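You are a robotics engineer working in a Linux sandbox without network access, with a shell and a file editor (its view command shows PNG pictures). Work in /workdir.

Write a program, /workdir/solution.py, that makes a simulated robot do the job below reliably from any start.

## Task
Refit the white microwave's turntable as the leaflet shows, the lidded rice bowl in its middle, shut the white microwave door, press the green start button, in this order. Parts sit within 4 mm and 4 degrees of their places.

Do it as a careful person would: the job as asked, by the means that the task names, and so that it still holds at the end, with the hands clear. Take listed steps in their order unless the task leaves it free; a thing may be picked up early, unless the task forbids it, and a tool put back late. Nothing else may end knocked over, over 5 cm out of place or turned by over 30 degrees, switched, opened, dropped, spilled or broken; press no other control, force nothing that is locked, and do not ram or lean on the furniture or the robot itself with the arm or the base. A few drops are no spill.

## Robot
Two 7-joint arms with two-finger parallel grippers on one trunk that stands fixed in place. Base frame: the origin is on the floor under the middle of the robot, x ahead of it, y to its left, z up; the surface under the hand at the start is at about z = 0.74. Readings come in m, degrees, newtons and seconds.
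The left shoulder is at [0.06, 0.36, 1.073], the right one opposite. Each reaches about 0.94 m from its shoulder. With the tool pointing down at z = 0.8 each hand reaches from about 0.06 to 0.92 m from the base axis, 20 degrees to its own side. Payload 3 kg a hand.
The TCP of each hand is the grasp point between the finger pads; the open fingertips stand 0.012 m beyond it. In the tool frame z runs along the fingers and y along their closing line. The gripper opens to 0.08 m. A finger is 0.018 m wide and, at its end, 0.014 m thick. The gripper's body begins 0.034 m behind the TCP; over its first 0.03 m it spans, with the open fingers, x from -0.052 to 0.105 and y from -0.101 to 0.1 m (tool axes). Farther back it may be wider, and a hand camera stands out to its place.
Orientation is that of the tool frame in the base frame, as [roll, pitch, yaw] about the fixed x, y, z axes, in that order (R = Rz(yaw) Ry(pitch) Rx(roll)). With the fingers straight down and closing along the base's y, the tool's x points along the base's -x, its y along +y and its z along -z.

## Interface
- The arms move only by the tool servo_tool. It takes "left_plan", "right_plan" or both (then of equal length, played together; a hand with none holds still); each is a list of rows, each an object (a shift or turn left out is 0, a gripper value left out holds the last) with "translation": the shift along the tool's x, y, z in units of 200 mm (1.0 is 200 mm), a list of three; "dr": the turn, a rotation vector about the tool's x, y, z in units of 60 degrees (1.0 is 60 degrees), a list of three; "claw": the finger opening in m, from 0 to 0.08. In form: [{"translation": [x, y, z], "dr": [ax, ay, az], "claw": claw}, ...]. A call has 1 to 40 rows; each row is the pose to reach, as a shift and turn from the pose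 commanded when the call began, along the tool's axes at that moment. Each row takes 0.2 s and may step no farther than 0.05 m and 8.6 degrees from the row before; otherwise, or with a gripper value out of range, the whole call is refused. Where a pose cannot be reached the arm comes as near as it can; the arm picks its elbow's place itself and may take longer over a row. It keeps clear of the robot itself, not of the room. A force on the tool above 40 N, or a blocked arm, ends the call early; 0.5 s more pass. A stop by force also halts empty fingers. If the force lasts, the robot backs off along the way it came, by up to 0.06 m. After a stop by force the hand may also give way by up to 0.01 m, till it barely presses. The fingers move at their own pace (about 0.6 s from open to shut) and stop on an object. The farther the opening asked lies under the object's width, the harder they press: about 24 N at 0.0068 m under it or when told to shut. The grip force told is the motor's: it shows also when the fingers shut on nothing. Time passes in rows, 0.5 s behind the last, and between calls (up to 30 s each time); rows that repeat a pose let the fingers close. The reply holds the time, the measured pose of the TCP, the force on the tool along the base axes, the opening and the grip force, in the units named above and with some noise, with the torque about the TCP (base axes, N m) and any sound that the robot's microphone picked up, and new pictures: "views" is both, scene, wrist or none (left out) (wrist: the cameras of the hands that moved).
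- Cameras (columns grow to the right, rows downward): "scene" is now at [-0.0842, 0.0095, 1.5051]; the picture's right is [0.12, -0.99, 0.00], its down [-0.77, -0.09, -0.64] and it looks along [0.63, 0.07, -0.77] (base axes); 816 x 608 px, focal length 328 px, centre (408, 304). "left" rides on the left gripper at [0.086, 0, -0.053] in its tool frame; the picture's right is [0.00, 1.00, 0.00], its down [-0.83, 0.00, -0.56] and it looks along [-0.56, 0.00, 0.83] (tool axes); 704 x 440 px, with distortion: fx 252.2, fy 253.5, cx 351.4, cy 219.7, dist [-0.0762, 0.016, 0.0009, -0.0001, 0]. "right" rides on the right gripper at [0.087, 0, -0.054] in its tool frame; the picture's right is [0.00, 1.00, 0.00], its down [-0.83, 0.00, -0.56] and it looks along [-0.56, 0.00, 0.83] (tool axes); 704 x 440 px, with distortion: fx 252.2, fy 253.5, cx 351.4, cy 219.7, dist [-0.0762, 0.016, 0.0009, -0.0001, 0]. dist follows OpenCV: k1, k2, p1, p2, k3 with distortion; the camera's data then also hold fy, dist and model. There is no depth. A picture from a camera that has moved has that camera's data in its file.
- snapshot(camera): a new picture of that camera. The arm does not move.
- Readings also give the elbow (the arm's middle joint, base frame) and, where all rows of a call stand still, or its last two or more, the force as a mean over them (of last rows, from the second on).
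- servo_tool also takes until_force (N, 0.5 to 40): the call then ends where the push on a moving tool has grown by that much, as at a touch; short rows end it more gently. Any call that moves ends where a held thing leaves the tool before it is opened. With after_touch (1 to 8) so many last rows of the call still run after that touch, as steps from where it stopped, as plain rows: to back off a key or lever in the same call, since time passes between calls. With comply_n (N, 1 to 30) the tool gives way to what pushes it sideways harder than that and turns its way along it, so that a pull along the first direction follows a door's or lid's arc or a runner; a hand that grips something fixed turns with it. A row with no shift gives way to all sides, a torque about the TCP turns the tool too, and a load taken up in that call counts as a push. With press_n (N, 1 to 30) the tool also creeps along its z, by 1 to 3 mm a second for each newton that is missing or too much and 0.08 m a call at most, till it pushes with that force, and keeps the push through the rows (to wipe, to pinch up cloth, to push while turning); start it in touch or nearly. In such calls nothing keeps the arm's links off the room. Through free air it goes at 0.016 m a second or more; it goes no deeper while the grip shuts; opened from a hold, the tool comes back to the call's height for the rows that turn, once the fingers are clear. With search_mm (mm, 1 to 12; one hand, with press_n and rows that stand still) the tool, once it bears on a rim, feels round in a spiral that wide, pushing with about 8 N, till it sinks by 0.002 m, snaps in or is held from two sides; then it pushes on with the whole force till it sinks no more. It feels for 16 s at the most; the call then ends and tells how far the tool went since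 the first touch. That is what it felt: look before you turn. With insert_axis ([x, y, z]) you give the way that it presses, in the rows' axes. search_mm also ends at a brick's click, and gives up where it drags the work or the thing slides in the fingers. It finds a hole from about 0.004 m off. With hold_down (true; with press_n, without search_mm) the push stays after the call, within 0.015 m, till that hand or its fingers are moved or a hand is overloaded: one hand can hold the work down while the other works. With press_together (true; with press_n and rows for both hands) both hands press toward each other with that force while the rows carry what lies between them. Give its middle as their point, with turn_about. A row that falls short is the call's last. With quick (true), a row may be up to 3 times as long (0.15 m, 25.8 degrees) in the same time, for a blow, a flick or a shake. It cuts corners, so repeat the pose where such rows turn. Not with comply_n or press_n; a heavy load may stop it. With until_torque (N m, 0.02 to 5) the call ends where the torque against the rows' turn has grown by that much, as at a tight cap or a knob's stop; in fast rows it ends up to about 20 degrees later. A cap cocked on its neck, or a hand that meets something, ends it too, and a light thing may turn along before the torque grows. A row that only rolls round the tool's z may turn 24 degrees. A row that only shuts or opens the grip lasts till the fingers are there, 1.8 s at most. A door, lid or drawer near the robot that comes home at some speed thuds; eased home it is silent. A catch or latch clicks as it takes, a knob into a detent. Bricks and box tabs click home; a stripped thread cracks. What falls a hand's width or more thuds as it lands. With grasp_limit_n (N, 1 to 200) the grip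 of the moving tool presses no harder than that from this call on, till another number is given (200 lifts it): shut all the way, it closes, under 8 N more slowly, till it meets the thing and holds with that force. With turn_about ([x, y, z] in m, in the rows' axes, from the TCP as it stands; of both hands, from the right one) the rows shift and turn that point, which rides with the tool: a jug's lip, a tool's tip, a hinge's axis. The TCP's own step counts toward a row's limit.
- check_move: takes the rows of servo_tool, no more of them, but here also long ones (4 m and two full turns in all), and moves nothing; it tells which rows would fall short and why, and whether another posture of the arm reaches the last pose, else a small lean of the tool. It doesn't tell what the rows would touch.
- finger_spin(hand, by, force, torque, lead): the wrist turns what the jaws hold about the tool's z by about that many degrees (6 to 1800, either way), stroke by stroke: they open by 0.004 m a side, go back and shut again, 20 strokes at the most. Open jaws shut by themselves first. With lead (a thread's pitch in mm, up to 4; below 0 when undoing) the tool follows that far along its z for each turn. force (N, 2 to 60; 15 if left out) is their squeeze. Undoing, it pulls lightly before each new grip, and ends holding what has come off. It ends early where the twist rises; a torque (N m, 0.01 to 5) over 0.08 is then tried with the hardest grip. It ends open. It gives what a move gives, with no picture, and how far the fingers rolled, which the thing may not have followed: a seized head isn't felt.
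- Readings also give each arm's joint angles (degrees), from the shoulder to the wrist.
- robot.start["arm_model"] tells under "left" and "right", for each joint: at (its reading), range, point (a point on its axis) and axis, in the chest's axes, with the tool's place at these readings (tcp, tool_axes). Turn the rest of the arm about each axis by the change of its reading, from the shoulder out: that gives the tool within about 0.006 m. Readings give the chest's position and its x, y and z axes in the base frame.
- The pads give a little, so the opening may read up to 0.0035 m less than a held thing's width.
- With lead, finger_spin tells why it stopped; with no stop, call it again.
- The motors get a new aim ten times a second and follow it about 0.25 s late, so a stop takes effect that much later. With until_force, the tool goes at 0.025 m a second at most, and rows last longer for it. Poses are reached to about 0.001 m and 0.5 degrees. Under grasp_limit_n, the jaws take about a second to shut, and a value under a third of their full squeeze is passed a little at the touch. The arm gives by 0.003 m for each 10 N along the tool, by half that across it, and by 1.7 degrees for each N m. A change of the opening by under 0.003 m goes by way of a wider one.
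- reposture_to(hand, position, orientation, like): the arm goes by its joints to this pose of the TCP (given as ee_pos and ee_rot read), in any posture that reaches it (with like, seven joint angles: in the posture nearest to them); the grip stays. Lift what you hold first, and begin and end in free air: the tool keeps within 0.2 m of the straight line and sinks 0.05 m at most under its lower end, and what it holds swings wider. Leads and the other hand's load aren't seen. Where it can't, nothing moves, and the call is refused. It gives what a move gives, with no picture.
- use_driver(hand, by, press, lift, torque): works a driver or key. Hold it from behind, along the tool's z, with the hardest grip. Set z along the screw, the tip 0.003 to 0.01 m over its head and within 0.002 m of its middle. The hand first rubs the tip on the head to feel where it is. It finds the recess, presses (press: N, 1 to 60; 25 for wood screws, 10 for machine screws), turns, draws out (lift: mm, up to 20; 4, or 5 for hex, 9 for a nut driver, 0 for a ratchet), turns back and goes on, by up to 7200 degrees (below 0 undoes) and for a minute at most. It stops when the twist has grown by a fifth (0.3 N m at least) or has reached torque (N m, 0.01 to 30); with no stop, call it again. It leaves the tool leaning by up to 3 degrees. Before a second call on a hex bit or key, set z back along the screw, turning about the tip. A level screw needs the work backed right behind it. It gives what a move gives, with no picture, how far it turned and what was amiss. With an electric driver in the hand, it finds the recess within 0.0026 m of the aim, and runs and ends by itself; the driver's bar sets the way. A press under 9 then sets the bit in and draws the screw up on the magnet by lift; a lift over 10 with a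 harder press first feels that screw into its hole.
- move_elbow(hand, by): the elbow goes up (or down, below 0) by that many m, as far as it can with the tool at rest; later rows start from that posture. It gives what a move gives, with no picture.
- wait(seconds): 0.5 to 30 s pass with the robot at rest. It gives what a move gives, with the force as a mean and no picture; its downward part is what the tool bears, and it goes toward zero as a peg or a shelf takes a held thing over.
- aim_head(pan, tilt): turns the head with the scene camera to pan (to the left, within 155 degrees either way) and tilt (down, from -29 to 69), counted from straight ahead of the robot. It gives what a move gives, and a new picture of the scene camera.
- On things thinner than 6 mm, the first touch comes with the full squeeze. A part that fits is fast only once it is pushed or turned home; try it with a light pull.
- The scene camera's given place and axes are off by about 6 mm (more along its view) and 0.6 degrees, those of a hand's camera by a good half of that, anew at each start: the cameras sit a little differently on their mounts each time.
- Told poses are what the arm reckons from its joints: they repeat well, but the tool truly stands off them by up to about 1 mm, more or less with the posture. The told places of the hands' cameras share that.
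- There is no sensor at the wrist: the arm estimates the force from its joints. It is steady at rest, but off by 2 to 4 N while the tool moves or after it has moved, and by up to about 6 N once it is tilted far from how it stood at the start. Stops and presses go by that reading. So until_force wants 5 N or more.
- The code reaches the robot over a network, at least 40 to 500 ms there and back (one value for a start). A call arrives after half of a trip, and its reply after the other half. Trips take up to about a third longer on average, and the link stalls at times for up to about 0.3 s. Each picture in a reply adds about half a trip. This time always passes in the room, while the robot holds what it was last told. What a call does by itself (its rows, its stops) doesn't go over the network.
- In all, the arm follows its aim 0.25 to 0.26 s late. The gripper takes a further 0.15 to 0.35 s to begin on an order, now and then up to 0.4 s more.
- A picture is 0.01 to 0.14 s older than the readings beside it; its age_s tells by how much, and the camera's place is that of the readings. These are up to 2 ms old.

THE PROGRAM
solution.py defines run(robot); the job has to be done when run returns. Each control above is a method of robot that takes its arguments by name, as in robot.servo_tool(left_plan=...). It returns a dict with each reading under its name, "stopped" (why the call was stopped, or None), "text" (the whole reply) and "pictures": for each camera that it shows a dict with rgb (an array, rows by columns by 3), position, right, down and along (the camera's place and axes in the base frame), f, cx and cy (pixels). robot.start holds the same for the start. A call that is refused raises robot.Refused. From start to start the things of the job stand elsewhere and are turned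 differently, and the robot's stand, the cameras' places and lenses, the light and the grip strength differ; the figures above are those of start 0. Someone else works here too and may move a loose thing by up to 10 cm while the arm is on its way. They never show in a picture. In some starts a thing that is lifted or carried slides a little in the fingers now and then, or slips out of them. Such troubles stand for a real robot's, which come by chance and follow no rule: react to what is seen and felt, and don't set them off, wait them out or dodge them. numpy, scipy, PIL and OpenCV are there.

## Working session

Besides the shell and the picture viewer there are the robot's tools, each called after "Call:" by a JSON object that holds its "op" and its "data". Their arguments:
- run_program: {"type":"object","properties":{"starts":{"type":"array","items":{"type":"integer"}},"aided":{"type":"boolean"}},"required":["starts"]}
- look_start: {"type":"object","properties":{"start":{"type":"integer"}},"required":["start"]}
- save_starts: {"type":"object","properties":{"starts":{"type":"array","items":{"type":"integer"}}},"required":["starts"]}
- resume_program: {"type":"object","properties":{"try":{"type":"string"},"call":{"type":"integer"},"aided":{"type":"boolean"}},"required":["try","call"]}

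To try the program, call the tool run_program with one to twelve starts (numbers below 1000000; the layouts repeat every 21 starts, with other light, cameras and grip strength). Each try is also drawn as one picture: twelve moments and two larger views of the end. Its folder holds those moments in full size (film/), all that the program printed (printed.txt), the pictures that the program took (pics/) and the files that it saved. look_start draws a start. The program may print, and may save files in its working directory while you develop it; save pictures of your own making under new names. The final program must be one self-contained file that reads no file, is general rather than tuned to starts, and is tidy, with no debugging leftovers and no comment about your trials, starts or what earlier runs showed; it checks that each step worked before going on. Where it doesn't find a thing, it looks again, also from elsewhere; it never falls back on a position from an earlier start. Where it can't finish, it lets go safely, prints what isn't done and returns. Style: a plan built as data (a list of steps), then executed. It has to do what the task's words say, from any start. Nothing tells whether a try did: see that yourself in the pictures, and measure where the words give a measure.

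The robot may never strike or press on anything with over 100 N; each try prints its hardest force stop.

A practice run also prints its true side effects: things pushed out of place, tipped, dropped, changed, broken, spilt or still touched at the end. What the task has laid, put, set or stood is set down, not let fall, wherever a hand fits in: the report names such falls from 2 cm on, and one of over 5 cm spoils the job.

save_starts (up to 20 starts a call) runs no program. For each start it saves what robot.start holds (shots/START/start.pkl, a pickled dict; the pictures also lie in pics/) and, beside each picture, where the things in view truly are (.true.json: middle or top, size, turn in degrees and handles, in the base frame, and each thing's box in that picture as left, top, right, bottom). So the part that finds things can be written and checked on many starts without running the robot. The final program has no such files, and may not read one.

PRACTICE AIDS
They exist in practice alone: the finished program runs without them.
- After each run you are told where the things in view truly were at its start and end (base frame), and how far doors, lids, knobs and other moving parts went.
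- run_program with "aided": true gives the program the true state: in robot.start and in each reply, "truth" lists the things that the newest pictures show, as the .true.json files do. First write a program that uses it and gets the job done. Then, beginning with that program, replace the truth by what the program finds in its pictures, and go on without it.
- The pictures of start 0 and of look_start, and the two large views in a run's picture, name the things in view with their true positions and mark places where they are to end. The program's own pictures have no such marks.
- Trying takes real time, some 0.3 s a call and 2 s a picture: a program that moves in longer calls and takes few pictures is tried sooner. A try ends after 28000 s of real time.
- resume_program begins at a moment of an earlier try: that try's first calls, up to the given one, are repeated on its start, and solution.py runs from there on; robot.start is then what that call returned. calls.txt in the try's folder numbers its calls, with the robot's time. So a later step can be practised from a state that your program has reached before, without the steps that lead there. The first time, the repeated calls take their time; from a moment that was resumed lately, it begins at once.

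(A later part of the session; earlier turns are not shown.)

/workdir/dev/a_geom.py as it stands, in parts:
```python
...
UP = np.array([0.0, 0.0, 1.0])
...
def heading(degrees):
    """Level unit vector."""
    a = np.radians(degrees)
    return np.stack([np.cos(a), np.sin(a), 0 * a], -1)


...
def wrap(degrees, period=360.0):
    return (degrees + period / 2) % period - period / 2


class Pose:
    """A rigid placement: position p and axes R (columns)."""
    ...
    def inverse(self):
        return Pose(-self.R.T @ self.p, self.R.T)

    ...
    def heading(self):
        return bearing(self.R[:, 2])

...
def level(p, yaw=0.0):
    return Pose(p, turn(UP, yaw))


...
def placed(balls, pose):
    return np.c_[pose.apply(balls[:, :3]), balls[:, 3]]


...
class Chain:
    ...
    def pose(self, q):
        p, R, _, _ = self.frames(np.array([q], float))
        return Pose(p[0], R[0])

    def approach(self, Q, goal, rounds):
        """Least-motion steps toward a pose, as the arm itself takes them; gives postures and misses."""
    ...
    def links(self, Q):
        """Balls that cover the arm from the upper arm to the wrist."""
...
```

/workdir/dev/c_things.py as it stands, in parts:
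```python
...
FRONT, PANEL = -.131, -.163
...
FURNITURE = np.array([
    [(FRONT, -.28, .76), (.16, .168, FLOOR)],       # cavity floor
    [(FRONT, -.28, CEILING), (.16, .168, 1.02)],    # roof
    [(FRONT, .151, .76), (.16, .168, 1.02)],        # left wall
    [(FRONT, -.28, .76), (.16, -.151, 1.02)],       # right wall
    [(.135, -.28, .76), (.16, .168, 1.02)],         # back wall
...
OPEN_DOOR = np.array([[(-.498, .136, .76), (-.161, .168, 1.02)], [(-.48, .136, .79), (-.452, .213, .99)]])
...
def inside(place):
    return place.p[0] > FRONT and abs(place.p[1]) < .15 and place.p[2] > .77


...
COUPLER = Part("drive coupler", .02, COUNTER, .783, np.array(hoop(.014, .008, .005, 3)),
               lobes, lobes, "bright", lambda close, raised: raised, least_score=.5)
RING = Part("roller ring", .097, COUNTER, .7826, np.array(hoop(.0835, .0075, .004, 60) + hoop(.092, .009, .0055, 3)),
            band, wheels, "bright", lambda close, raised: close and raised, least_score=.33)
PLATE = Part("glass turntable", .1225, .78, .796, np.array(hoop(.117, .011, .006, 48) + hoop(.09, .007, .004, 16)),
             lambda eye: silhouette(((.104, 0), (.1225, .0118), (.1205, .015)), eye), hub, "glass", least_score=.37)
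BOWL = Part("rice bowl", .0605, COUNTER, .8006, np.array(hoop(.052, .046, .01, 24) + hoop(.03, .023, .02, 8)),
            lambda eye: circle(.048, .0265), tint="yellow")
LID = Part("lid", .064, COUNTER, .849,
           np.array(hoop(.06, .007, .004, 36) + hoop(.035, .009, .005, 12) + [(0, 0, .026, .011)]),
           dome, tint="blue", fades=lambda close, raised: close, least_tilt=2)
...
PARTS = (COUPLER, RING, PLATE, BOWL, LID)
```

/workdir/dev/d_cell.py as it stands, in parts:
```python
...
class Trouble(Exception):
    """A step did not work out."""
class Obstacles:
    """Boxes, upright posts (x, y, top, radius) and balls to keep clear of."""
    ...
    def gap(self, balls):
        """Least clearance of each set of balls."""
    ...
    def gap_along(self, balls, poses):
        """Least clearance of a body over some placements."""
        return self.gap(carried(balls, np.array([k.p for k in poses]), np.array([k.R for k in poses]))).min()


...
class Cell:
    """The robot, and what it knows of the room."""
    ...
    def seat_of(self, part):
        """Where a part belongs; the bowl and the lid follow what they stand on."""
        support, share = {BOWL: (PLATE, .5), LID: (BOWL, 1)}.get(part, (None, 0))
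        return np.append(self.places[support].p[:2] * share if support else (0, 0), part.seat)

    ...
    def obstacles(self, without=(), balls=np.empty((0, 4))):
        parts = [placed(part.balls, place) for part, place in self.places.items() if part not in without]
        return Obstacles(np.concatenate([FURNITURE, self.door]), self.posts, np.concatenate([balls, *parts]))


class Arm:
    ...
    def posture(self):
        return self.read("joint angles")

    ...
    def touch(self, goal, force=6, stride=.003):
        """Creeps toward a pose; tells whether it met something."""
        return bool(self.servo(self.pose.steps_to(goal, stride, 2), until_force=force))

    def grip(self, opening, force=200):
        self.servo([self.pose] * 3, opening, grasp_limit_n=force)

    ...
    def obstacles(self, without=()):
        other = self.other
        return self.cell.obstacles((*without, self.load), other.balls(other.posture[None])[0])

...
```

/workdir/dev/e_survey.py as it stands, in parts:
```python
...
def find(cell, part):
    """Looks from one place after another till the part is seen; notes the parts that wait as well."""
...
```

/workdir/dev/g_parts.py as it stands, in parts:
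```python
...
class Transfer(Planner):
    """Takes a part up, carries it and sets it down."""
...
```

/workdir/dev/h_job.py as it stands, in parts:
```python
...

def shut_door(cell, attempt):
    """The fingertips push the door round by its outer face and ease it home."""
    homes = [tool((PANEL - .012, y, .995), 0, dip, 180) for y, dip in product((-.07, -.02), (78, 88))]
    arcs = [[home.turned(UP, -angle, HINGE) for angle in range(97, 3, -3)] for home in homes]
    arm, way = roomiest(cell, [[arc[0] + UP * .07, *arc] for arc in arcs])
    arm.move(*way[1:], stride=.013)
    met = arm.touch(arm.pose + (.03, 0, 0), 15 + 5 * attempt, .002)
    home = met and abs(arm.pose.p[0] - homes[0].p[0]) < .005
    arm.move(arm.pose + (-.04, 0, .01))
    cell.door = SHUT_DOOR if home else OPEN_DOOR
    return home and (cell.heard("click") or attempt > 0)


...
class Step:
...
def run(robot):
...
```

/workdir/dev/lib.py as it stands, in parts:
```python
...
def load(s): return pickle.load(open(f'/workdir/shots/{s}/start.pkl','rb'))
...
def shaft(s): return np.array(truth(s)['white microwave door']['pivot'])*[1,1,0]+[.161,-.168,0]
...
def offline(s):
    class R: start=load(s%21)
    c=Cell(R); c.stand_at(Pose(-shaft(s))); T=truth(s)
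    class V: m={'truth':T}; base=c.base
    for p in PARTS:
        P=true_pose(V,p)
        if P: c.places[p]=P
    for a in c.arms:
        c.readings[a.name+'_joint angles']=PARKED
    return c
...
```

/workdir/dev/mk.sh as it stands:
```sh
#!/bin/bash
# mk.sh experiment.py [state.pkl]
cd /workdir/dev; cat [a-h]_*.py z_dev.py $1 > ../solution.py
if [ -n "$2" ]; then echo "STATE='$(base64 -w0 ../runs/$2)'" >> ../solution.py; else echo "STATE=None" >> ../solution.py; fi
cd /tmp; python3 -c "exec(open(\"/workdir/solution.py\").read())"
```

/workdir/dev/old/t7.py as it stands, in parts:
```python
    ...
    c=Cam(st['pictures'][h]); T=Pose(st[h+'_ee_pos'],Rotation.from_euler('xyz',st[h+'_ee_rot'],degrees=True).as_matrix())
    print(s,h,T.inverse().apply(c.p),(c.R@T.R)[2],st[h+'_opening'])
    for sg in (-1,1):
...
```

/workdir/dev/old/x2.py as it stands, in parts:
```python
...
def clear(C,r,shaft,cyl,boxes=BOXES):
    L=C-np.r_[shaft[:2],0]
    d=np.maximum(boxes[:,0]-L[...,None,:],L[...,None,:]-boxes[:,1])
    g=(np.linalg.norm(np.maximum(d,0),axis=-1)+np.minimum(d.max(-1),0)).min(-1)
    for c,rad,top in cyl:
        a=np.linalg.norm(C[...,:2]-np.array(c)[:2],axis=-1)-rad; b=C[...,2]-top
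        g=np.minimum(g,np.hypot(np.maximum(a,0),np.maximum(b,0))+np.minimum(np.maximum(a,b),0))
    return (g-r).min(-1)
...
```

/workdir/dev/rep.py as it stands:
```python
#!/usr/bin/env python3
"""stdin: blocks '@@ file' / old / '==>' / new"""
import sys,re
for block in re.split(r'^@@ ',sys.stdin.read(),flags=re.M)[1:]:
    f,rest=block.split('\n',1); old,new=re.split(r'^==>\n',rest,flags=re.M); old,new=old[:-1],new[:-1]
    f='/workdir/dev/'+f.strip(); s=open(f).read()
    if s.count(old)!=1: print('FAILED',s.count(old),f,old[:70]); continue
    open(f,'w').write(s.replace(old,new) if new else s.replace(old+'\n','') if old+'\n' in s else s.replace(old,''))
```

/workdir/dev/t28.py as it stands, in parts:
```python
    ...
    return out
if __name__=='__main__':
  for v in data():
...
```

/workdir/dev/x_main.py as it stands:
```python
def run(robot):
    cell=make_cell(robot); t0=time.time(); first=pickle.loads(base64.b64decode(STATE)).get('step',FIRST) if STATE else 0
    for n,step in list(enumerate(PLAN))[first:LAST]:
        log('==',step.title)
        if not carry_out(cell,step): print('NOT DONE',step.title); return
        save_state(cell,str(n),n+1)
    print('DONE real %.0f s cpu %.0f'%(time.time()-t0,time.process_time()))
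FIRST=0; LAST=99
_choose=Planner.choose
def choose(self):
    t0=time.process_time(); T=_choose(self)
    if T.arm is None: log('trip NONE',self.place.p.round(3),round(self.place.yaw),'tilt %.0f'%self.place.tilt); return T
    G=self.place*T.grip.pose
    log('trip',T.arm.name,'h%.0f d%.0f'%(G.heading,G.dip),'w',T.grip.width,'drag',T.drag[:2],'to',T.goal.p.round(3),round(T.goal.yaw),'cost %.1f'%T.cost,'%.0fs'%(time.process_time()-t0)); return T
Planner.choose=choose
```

```bash
cd /workdir/dev && python3 rep.py <<'E'
@@ h_job.py
def next_trip(cell, kind):
==>
def find_parts(cell, attempt):
    for part in PARTS:
        if part not in cell.places:
            find(cell, part)
    return True


def next_trip(cell, kind):
@@ h_job.py
    Step("put the drive coupler on
==>
    Step("find the parts", find_parts, 2),
    Step("put the drive coupler on
E
cat moves.py | head -20; python3 moves.py 2>/dev/null | tail -30 | cut -c1-150; grep -h REFUSED ../runs/04[36]_*/log.txt | cut -c1-260 | sed 's/#[0-9]*//; s/[0-9.-]\+/N/g' | sort | uniq -c | sort -rn | head
```

```text
# moves.py RUN... : true moves of parts that were not in the hand
from lib import *
for run in sys.argv[1:]:
  for d in sorted(glob.glob('/workdir/runs/'+run)):
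    M=pickle.load(open(d+'/meta.pkl','rb')); last={}; held={}
    for m in M:
        if m['load']: held[m['load']]=m['call']
        for p in PARTS:
            t=m['truth'].get(NAMES[p][0])
            if not t: continue
            c=Pose(*M[-1]['base']).apply(t['centre'])
            if p in last and np.linalg.norm(c-last[p][0])>.004 and held.get(p.name,-1)<last[p][1]: print(d.split('/')[-1],p.name,'calls',last[p][1],m['call'],m['by'],last[p][0].round(3),'->',c.round(3),'tilt',t['tilt'])
            last[p]=(c,m['call'])
     11    REFUSED reposture_to was refused: it found no way there; nothing moved
```

```bash
cd /workdir/dev && python3 moves.py '039_*' '043_*' '046_*' | grep -v "inspect'\]\|turntable" | sed "s/calls//; s/\['[^]]*\]//; s/  */ /g" | awk '$0 ~ /0.7[456][0-9]*\] ->/' | cut -c1-120; grep -h -B1 -A1 REFUSED ../runs/046_start41/log.txt | sed 's/F \[.*g[0-9]* //; s/  */ /g' | cut -c1-140
```

```text
039_start11 drive coupler 23 29 [-0.184 -0.085 0.746] -> [-0.197 -0.136 0.746] tilt 0
039_start11 drive coupler 29 36 [-0.197 -0.136 0.746] -> [-0.203 -0.162 0.746] tilt 0
039_start17 drive coupler 55 64 [-0.338 -0.28 0.746] -> [-0.284 -0.223 0.746] tilt 0
039_start7 roller ring 22 26 [-0.199 0.054 0.747] -> [-0.235 0.042 0.747] tilt 0
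039_start7 rice bowl 150 158 [-0.29 -0.135 0.767] -> [-0.315 -0.094 0.767] tilt 0
043_start11 drive coupler 50 62 [-0.183 -0.085 0.746] -> [-0.192 -0.154 0.746] tilt 0
043_start11 drive coupler 78 85 [-0.192 -0.154 0.746] -> [-0.207 -0.155 0.746] tilt 0
043_start11 drive coupler 104 111 [-0.21 -0.157 0.746] -> [-0.225 -0.15 0.746] tilt 0
043_start7 roller ring 22 26 [-0.199 0.055 0.747] -> [-0.221 0.051 0.747] tilt 0
046_start23 drive coupler 17 19 [-0.22 0.075 0.746] -> [-0.284 0.067 0.746] tilt 0
046_start39 drive coupler 54 56 [-0.337 0.002 0.746] -> [-0.306 -0.067 0.746] tilt 0
 #332 r serv t704 [-0.2727 -0.2877 0.8698] h-16 d47 q [124, 39, -89, 153, -110, -3, -189] 
 #333 REFUSED reposture_to was refused: it found no way there; nothing moved
 #334 r repo t705 [-0.3294 -0.2672 0.8332] h-15 d51 q [129, 39, -84, 157, -101, -2, -157] off 1 
 #335 REFUSED reposture_to was refused: it found no way there; nothing moved
 #336 REFUSED reposture_to was refused: it found no way there; nothing moved
 #337 REFUSED reposture_to was refused: it found no way there; nothing moved
 #338 REFUSED reposture_to was refused: it found no way there; nothing moved
 #339 REFUSED reposture_to was refused: it found no way there; nothing moved
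 #340 r repo t707 [-0.2733 -0.2876 0.8694] h-16 d47 q [123, 40, -89, 152, -115, -4, -184] off 6 
```

```bash
cd /workdir/dev && cat > fake.py <<'E'
"""kinematic dry runs with random disturbances: fake.py first last"""
from lib import *
import time,traceback
log=lambda *a:0; err=lambda *a:0; TRUTH={}
W={}; EV={}; OUT=[]
class Refused(Exception): pass
def setq(a,q):
    P=a.cell.base.inverse()*a.chain.pose(q); r=a.cell.readings
    r[a.name+'_joint angles']=q; r[a.name+'_ee_pos']=P.p; r[a.name+'_ee_rot']=Rotation.from_matrix(P.R).as_euler('xyz',degrees=True)
def servo(a,poses,claws=None,**o):
    Q=a.posture[None]; ob=a.cell.obstacles(PARTS); g=9
    if 'until_force' in o and sys._getframe(2).f_code.co_name=='shut_door':
        poses=[Pose((PANEL-.012,*a.pose.p[1:]),a.pose.R)]; stop='met'
    else: stop=None
    for P in poses:
        for _ in range(4): Q=np.clip(a.chain.approach(Q,P,1)[0],a.chain.low,a.chain.high)
        g=min(g,ob.gap(a.chain.links(Q))[0])
    if g<-.003: OUT.append('links %.0fmm in %s'%(g*1e3,sys._getframe(2).f_code.co_name))
    setq(a,Q[0]); a.cell.sounds.append('click snap')
    if claws is not None and not (a.load and np.max(claws)==0): a.cell.readings[a.name+'_opening']=float(np.ravel(claws)[-1])
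    return stop
def call(c,control,**k):
    setq(getattr(c,k['hand']),np.array(k['like'])); return {'stopped':None}
Arm.servo=servo; Cell.call=call; Arm.look=lambda a:None
def note(cell,view,part,regions,clarity=1): cell.places[part]=W[part]; return True
def refine(view,part,g,*a,**k): return g[0],.8
def spot(view,part,m,r): return W[part],.8
def spot_shaft(v): return np.zeros(3)
def search(v,o,P,*a,**k): return (Pose(shaft(S)) if P.p[0]>.5 else P),.9
def free(p,P):
    ob=Obstacles(np.concatenate([FURNITURE,OPEN_DOOR]),np.empty((0,4)),np.concatenate([placed(q.balls,W[q]) for q in PARTS if q is not p]))
    ok=all(np.linalg.norm((P.p-W[q].p)[:2])>p.radius+q.radius for q in PARTS if q is not p)
    return ok and ob.gap_along(p.balls+(0,0,.015,.005),[P])>0 and -.385+p.radius*.7<P.p[0]<-.15-p.radius and -.33<P.p[1]<.13
def shove(p,lo,hi):
    for _ in range(50):
        P=W[p]+heading(rng.uniform(0,360))*rng.uniform(lo,hi)
        if free(p,P): W[p]=P; OUT.append('(%s to %s)'%(p.name[-4:],P.p[:2].round(3))); return
def confirm(t,place):
    if EV.pop(('move',t.part),0): shove(t.part,.03,.1)
    if np.linalg.norm(W[t.part].p-place.p)>.012: raise Trouble('.')
    return place
_pick,_put=Transfer.pick_up,Transfer.put_down
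def pick(t,h): t.cell.readings[t.arm.name+'_opening']=t.grip.width; _pick(t,h)
def put(t):
    _put(t); P=t.cell.places[t.part]
    if inside(P):
        P=level(t.cell.seat_of(t.part),P.yaw+(rng.normal()*4 if t.part is not PLATE else 10))
        if EV.pop(('off',t.part),0): P=P+{RING:heading(rng.uniform(0,360))*.005,PLATE:np.array([-.005,0,.006]),BOWL:heading(rng.uniform(0,360))*.006,LID:np.array([-.003,0,.004]),COUPLER:heading(rng.uniform(0,360))*.01}[t.part]; OUT.append('(%s off)'%t.part.name[-4:])
        elif t.part is PLATE: P=P+(.004,0,0)
    else: P=level((*P.p[:2],t.part.rest),P.yaw)
    W[t.part]=level(P.p,wrap(P.yaw,120) if t.part.marks else 0)
    if t.part is LID and rng.random()<.5: W[PLATE]=W[PLATE]+(.005,0,0)
Transfer.confirm,Transfer.pick_up,Transfer.put_down=confirm,pick,put
_nudge=nudge_plate
def nudge_plate(c,s): _nudge(c,s); W[PLATE]=level(UP*PLATE.seat,W[PLATE].yaw)
_print=print
def print(*a):
    s=' '.join(a)
    if s[-1]!='.':
        OUT.append(s)
        c=sys._getframe(1).f_locals.get('cell'); e=sys.exc_info()[2]
        if e: OUT.append('@'+'>'.join(f.name for f in traceback.extract_tb(e)[2:]))
def once(n):
    global S,rng
    S=n%21; rng=np.random.default_rng(n); OUT.clear(); EV.clear(); W.clear(); t0=time.time()
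    W.update({p:level(P.p,wrap(P.yaw,120) if p.marks else 0) for p,P in offline(S).places.items()})
    EV['move',[COUPLER,COUPLER,RING,BOWL,LID][rng.integers(5)]]=1
    for p,pr in ((RING,.6),(PLATE,.2),(BOWL,.3),(LID,.3),(COUPLER,.1)): EV['off',p]=rng.random()<pr
    class R: start=load(S); Refused=Refused
    try: run(R)
    except Exception: OUT.append('CRASH '+traceback.format_exc()[-400:])
    _print(n,'L%d %.0fs'%(S,time.time()-t0),' | '.join(OUT),flush=True)
if __name__=='__main__':
    for n in (range(int(sys.argv[1]),int(sys.argv[2])) if len(sys.argv)>2 else map(int,sys.argv[1].split(','))): once(n)
E
export OMP_NUM_THREADS=1 OPENBLAS_NUM_THREADS=1; (timeout 400 python3 fake.py 0 2 &  timeout 400 python3 fake.py 2 4; wait) | cut -c1-700
```

```text
0 L0 0s links -17mm in withdraw_hands | CRASH Traceback (most recent call last):
  File "/workdir/dev/fake.py", line 70, in once
    try: run(R)
         ~~~^^^
  File "<string>", line 1789, in run
  File "<string>", line 1779, in carry_out
  File "<string>", line 1640, in get_ready
  File "<string>", line 850, in calibrate_camera
AttributeError: 'NoneType' object has no attribute 'camera'

1 L1 0s links -6mm in withdraw_hands | CRASH Traceback (most recent call last):
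  File "/workdir/dev/fake.py", line 70, in once
    try: run(R)
         ~~~^^^
  File "<string>", line 1789, in run
  File "<string>", line 1779, in carry_out
  File "<string>", line 1640, in get_ready
  File "<string>", line 850, in calibrate_camera
AttributeError: 'NoneType' object has no attribute 'camera'

2 L2 0s links -7mm in withdraw_hands | CRASH Traceback (most recent call last):
  File "/workdir/dev/fake.py", line 70, in once
    try: run(R)
         ~~~^^^
  File "<string>", line 1789, in run
  File "<string>", line 1779, in carry_out
  File "<string>", line 1640, in get_ready
  File "<string>", line 850, in calibrate_camera
AttributeError: 'NoneType' object has no attribute 'camera'

3 L3 0s links -3mm in withdraw_hands | CRASH Traceback (most recent call last):
  File "/workdir/dev/fake.py", line 70, in once
    try: run(R)
         ~~~^^^
  File "<string>", line 1789, in run
  File "<string>", line 1779, in carry_out
  File "<string>", line 1640, in get_ready
  File "<string>", line 850, in calibrate_camera
AttributeError: 'NoneType' object has no attribute 'camera'
```

```bash
cd /workdir/dev && sed -i 's/^def spot_shaft(v).*/&\ndef calibrate_camera(a): OUT.clear()/' fake.py && export OMP_NUM_THREADS=1 OPENBLAS_NUM_THREADS=1; (timeout 500 python3 fake.py 0 2 &  timeout 500 python3 fake.py 2 4; wait) | cut -c1-700
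```

```text
0 L0 0s links -17mm in withdraw_hands | CRASH Traceback (most recent call last):
  File "/workdir/dev/fake.py", line 71, in once
    try: run(R)
         ~~~^^^
  File "<string>", line 1789, in run
  File "<string>", line 1779, in carry_out
  File "<string>", line 1640, in get_ready
  File "<string>", line 850, in calibrate_camera
AttributeError: 'NoneType' object has no attribute 'camera'

2 L2 0s links -7mm in withdraw_hands | CRASH Traceback (most recent call last):
  File "/workdir/dev/fake.py", line 71, in once
    try: run(R)
         ~~~^^^
  File "<string>", line 1789, in run
  File "<string>", line 1779, in carry_out
  File "<string>", line 1640, in get_ready
  File "<string>", line 850, in calibrate_camera
AttributeError: 'NoneType' object has no attribute 'camera'

1 L1 0s links -6mm in withdraw_hands | CRASH Traceback (most recent call last):
  File "/workdir/dev/fake.py", line 71, in once
    try: run(R)
         ~~~^^^
  File "<string>", line 1789, in run
  File "<string>", line 1779, in carry_out
  File "<string>", line 1640, in get_ready
  File "<string>", line 850, in calibrate_camera
AttributeError: 'NoneType' object has no attribute 'camera'

3 L3 0s links -3mm in withdraw_hands | CRASH Traceback (most recent call last):
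  File "/workdir/dev/fake.py", line 71, in once
    try: run(R)
         ~~~^^^
  File "<string>", line 1789, in run
  File "<string>", line 1779, in carry_out
  File "<string>", line 1640, in get_ready
  File "<string>", line 850, in calibrate_camera
AttributeError: 'NoneType' object has no attribute 'camera'
```

```bash
cd /workdir/dev && sed -i "s/^from lib import \*/exec(open('\/workdir\/dev\/lib.py').read())/" fake.py && export OMP_NUM_THREADS=1 OPENBLAS_NUM_THREADS=1; (timeout 500 python3 fake.py 0 1 &  timeout 500 python3 fake.py 2 3; wait) | cut -c1-700
```

```text
2 L2 32s (ring off) | (bowl off) | (lid to [-0.251 -0.325])
0 L0 40s (ring off) | (able off) | (bowl off) | (lid to [-0.249 -0.31 ])
```

```bash
cd /workdir/dev && ./mk.sh x_main.py && export OMP_NUM_THREADS=1 OPENBLAS_NUM_THREADS=1; (nohup nice python3 fake.py 0 63 > /tmp/f1.txt 2>&1 &) ; (nohup nice python3 fake.py 63 126 > /tmp/f2.txt 2>&1 &)
```

```text
(no output)
```

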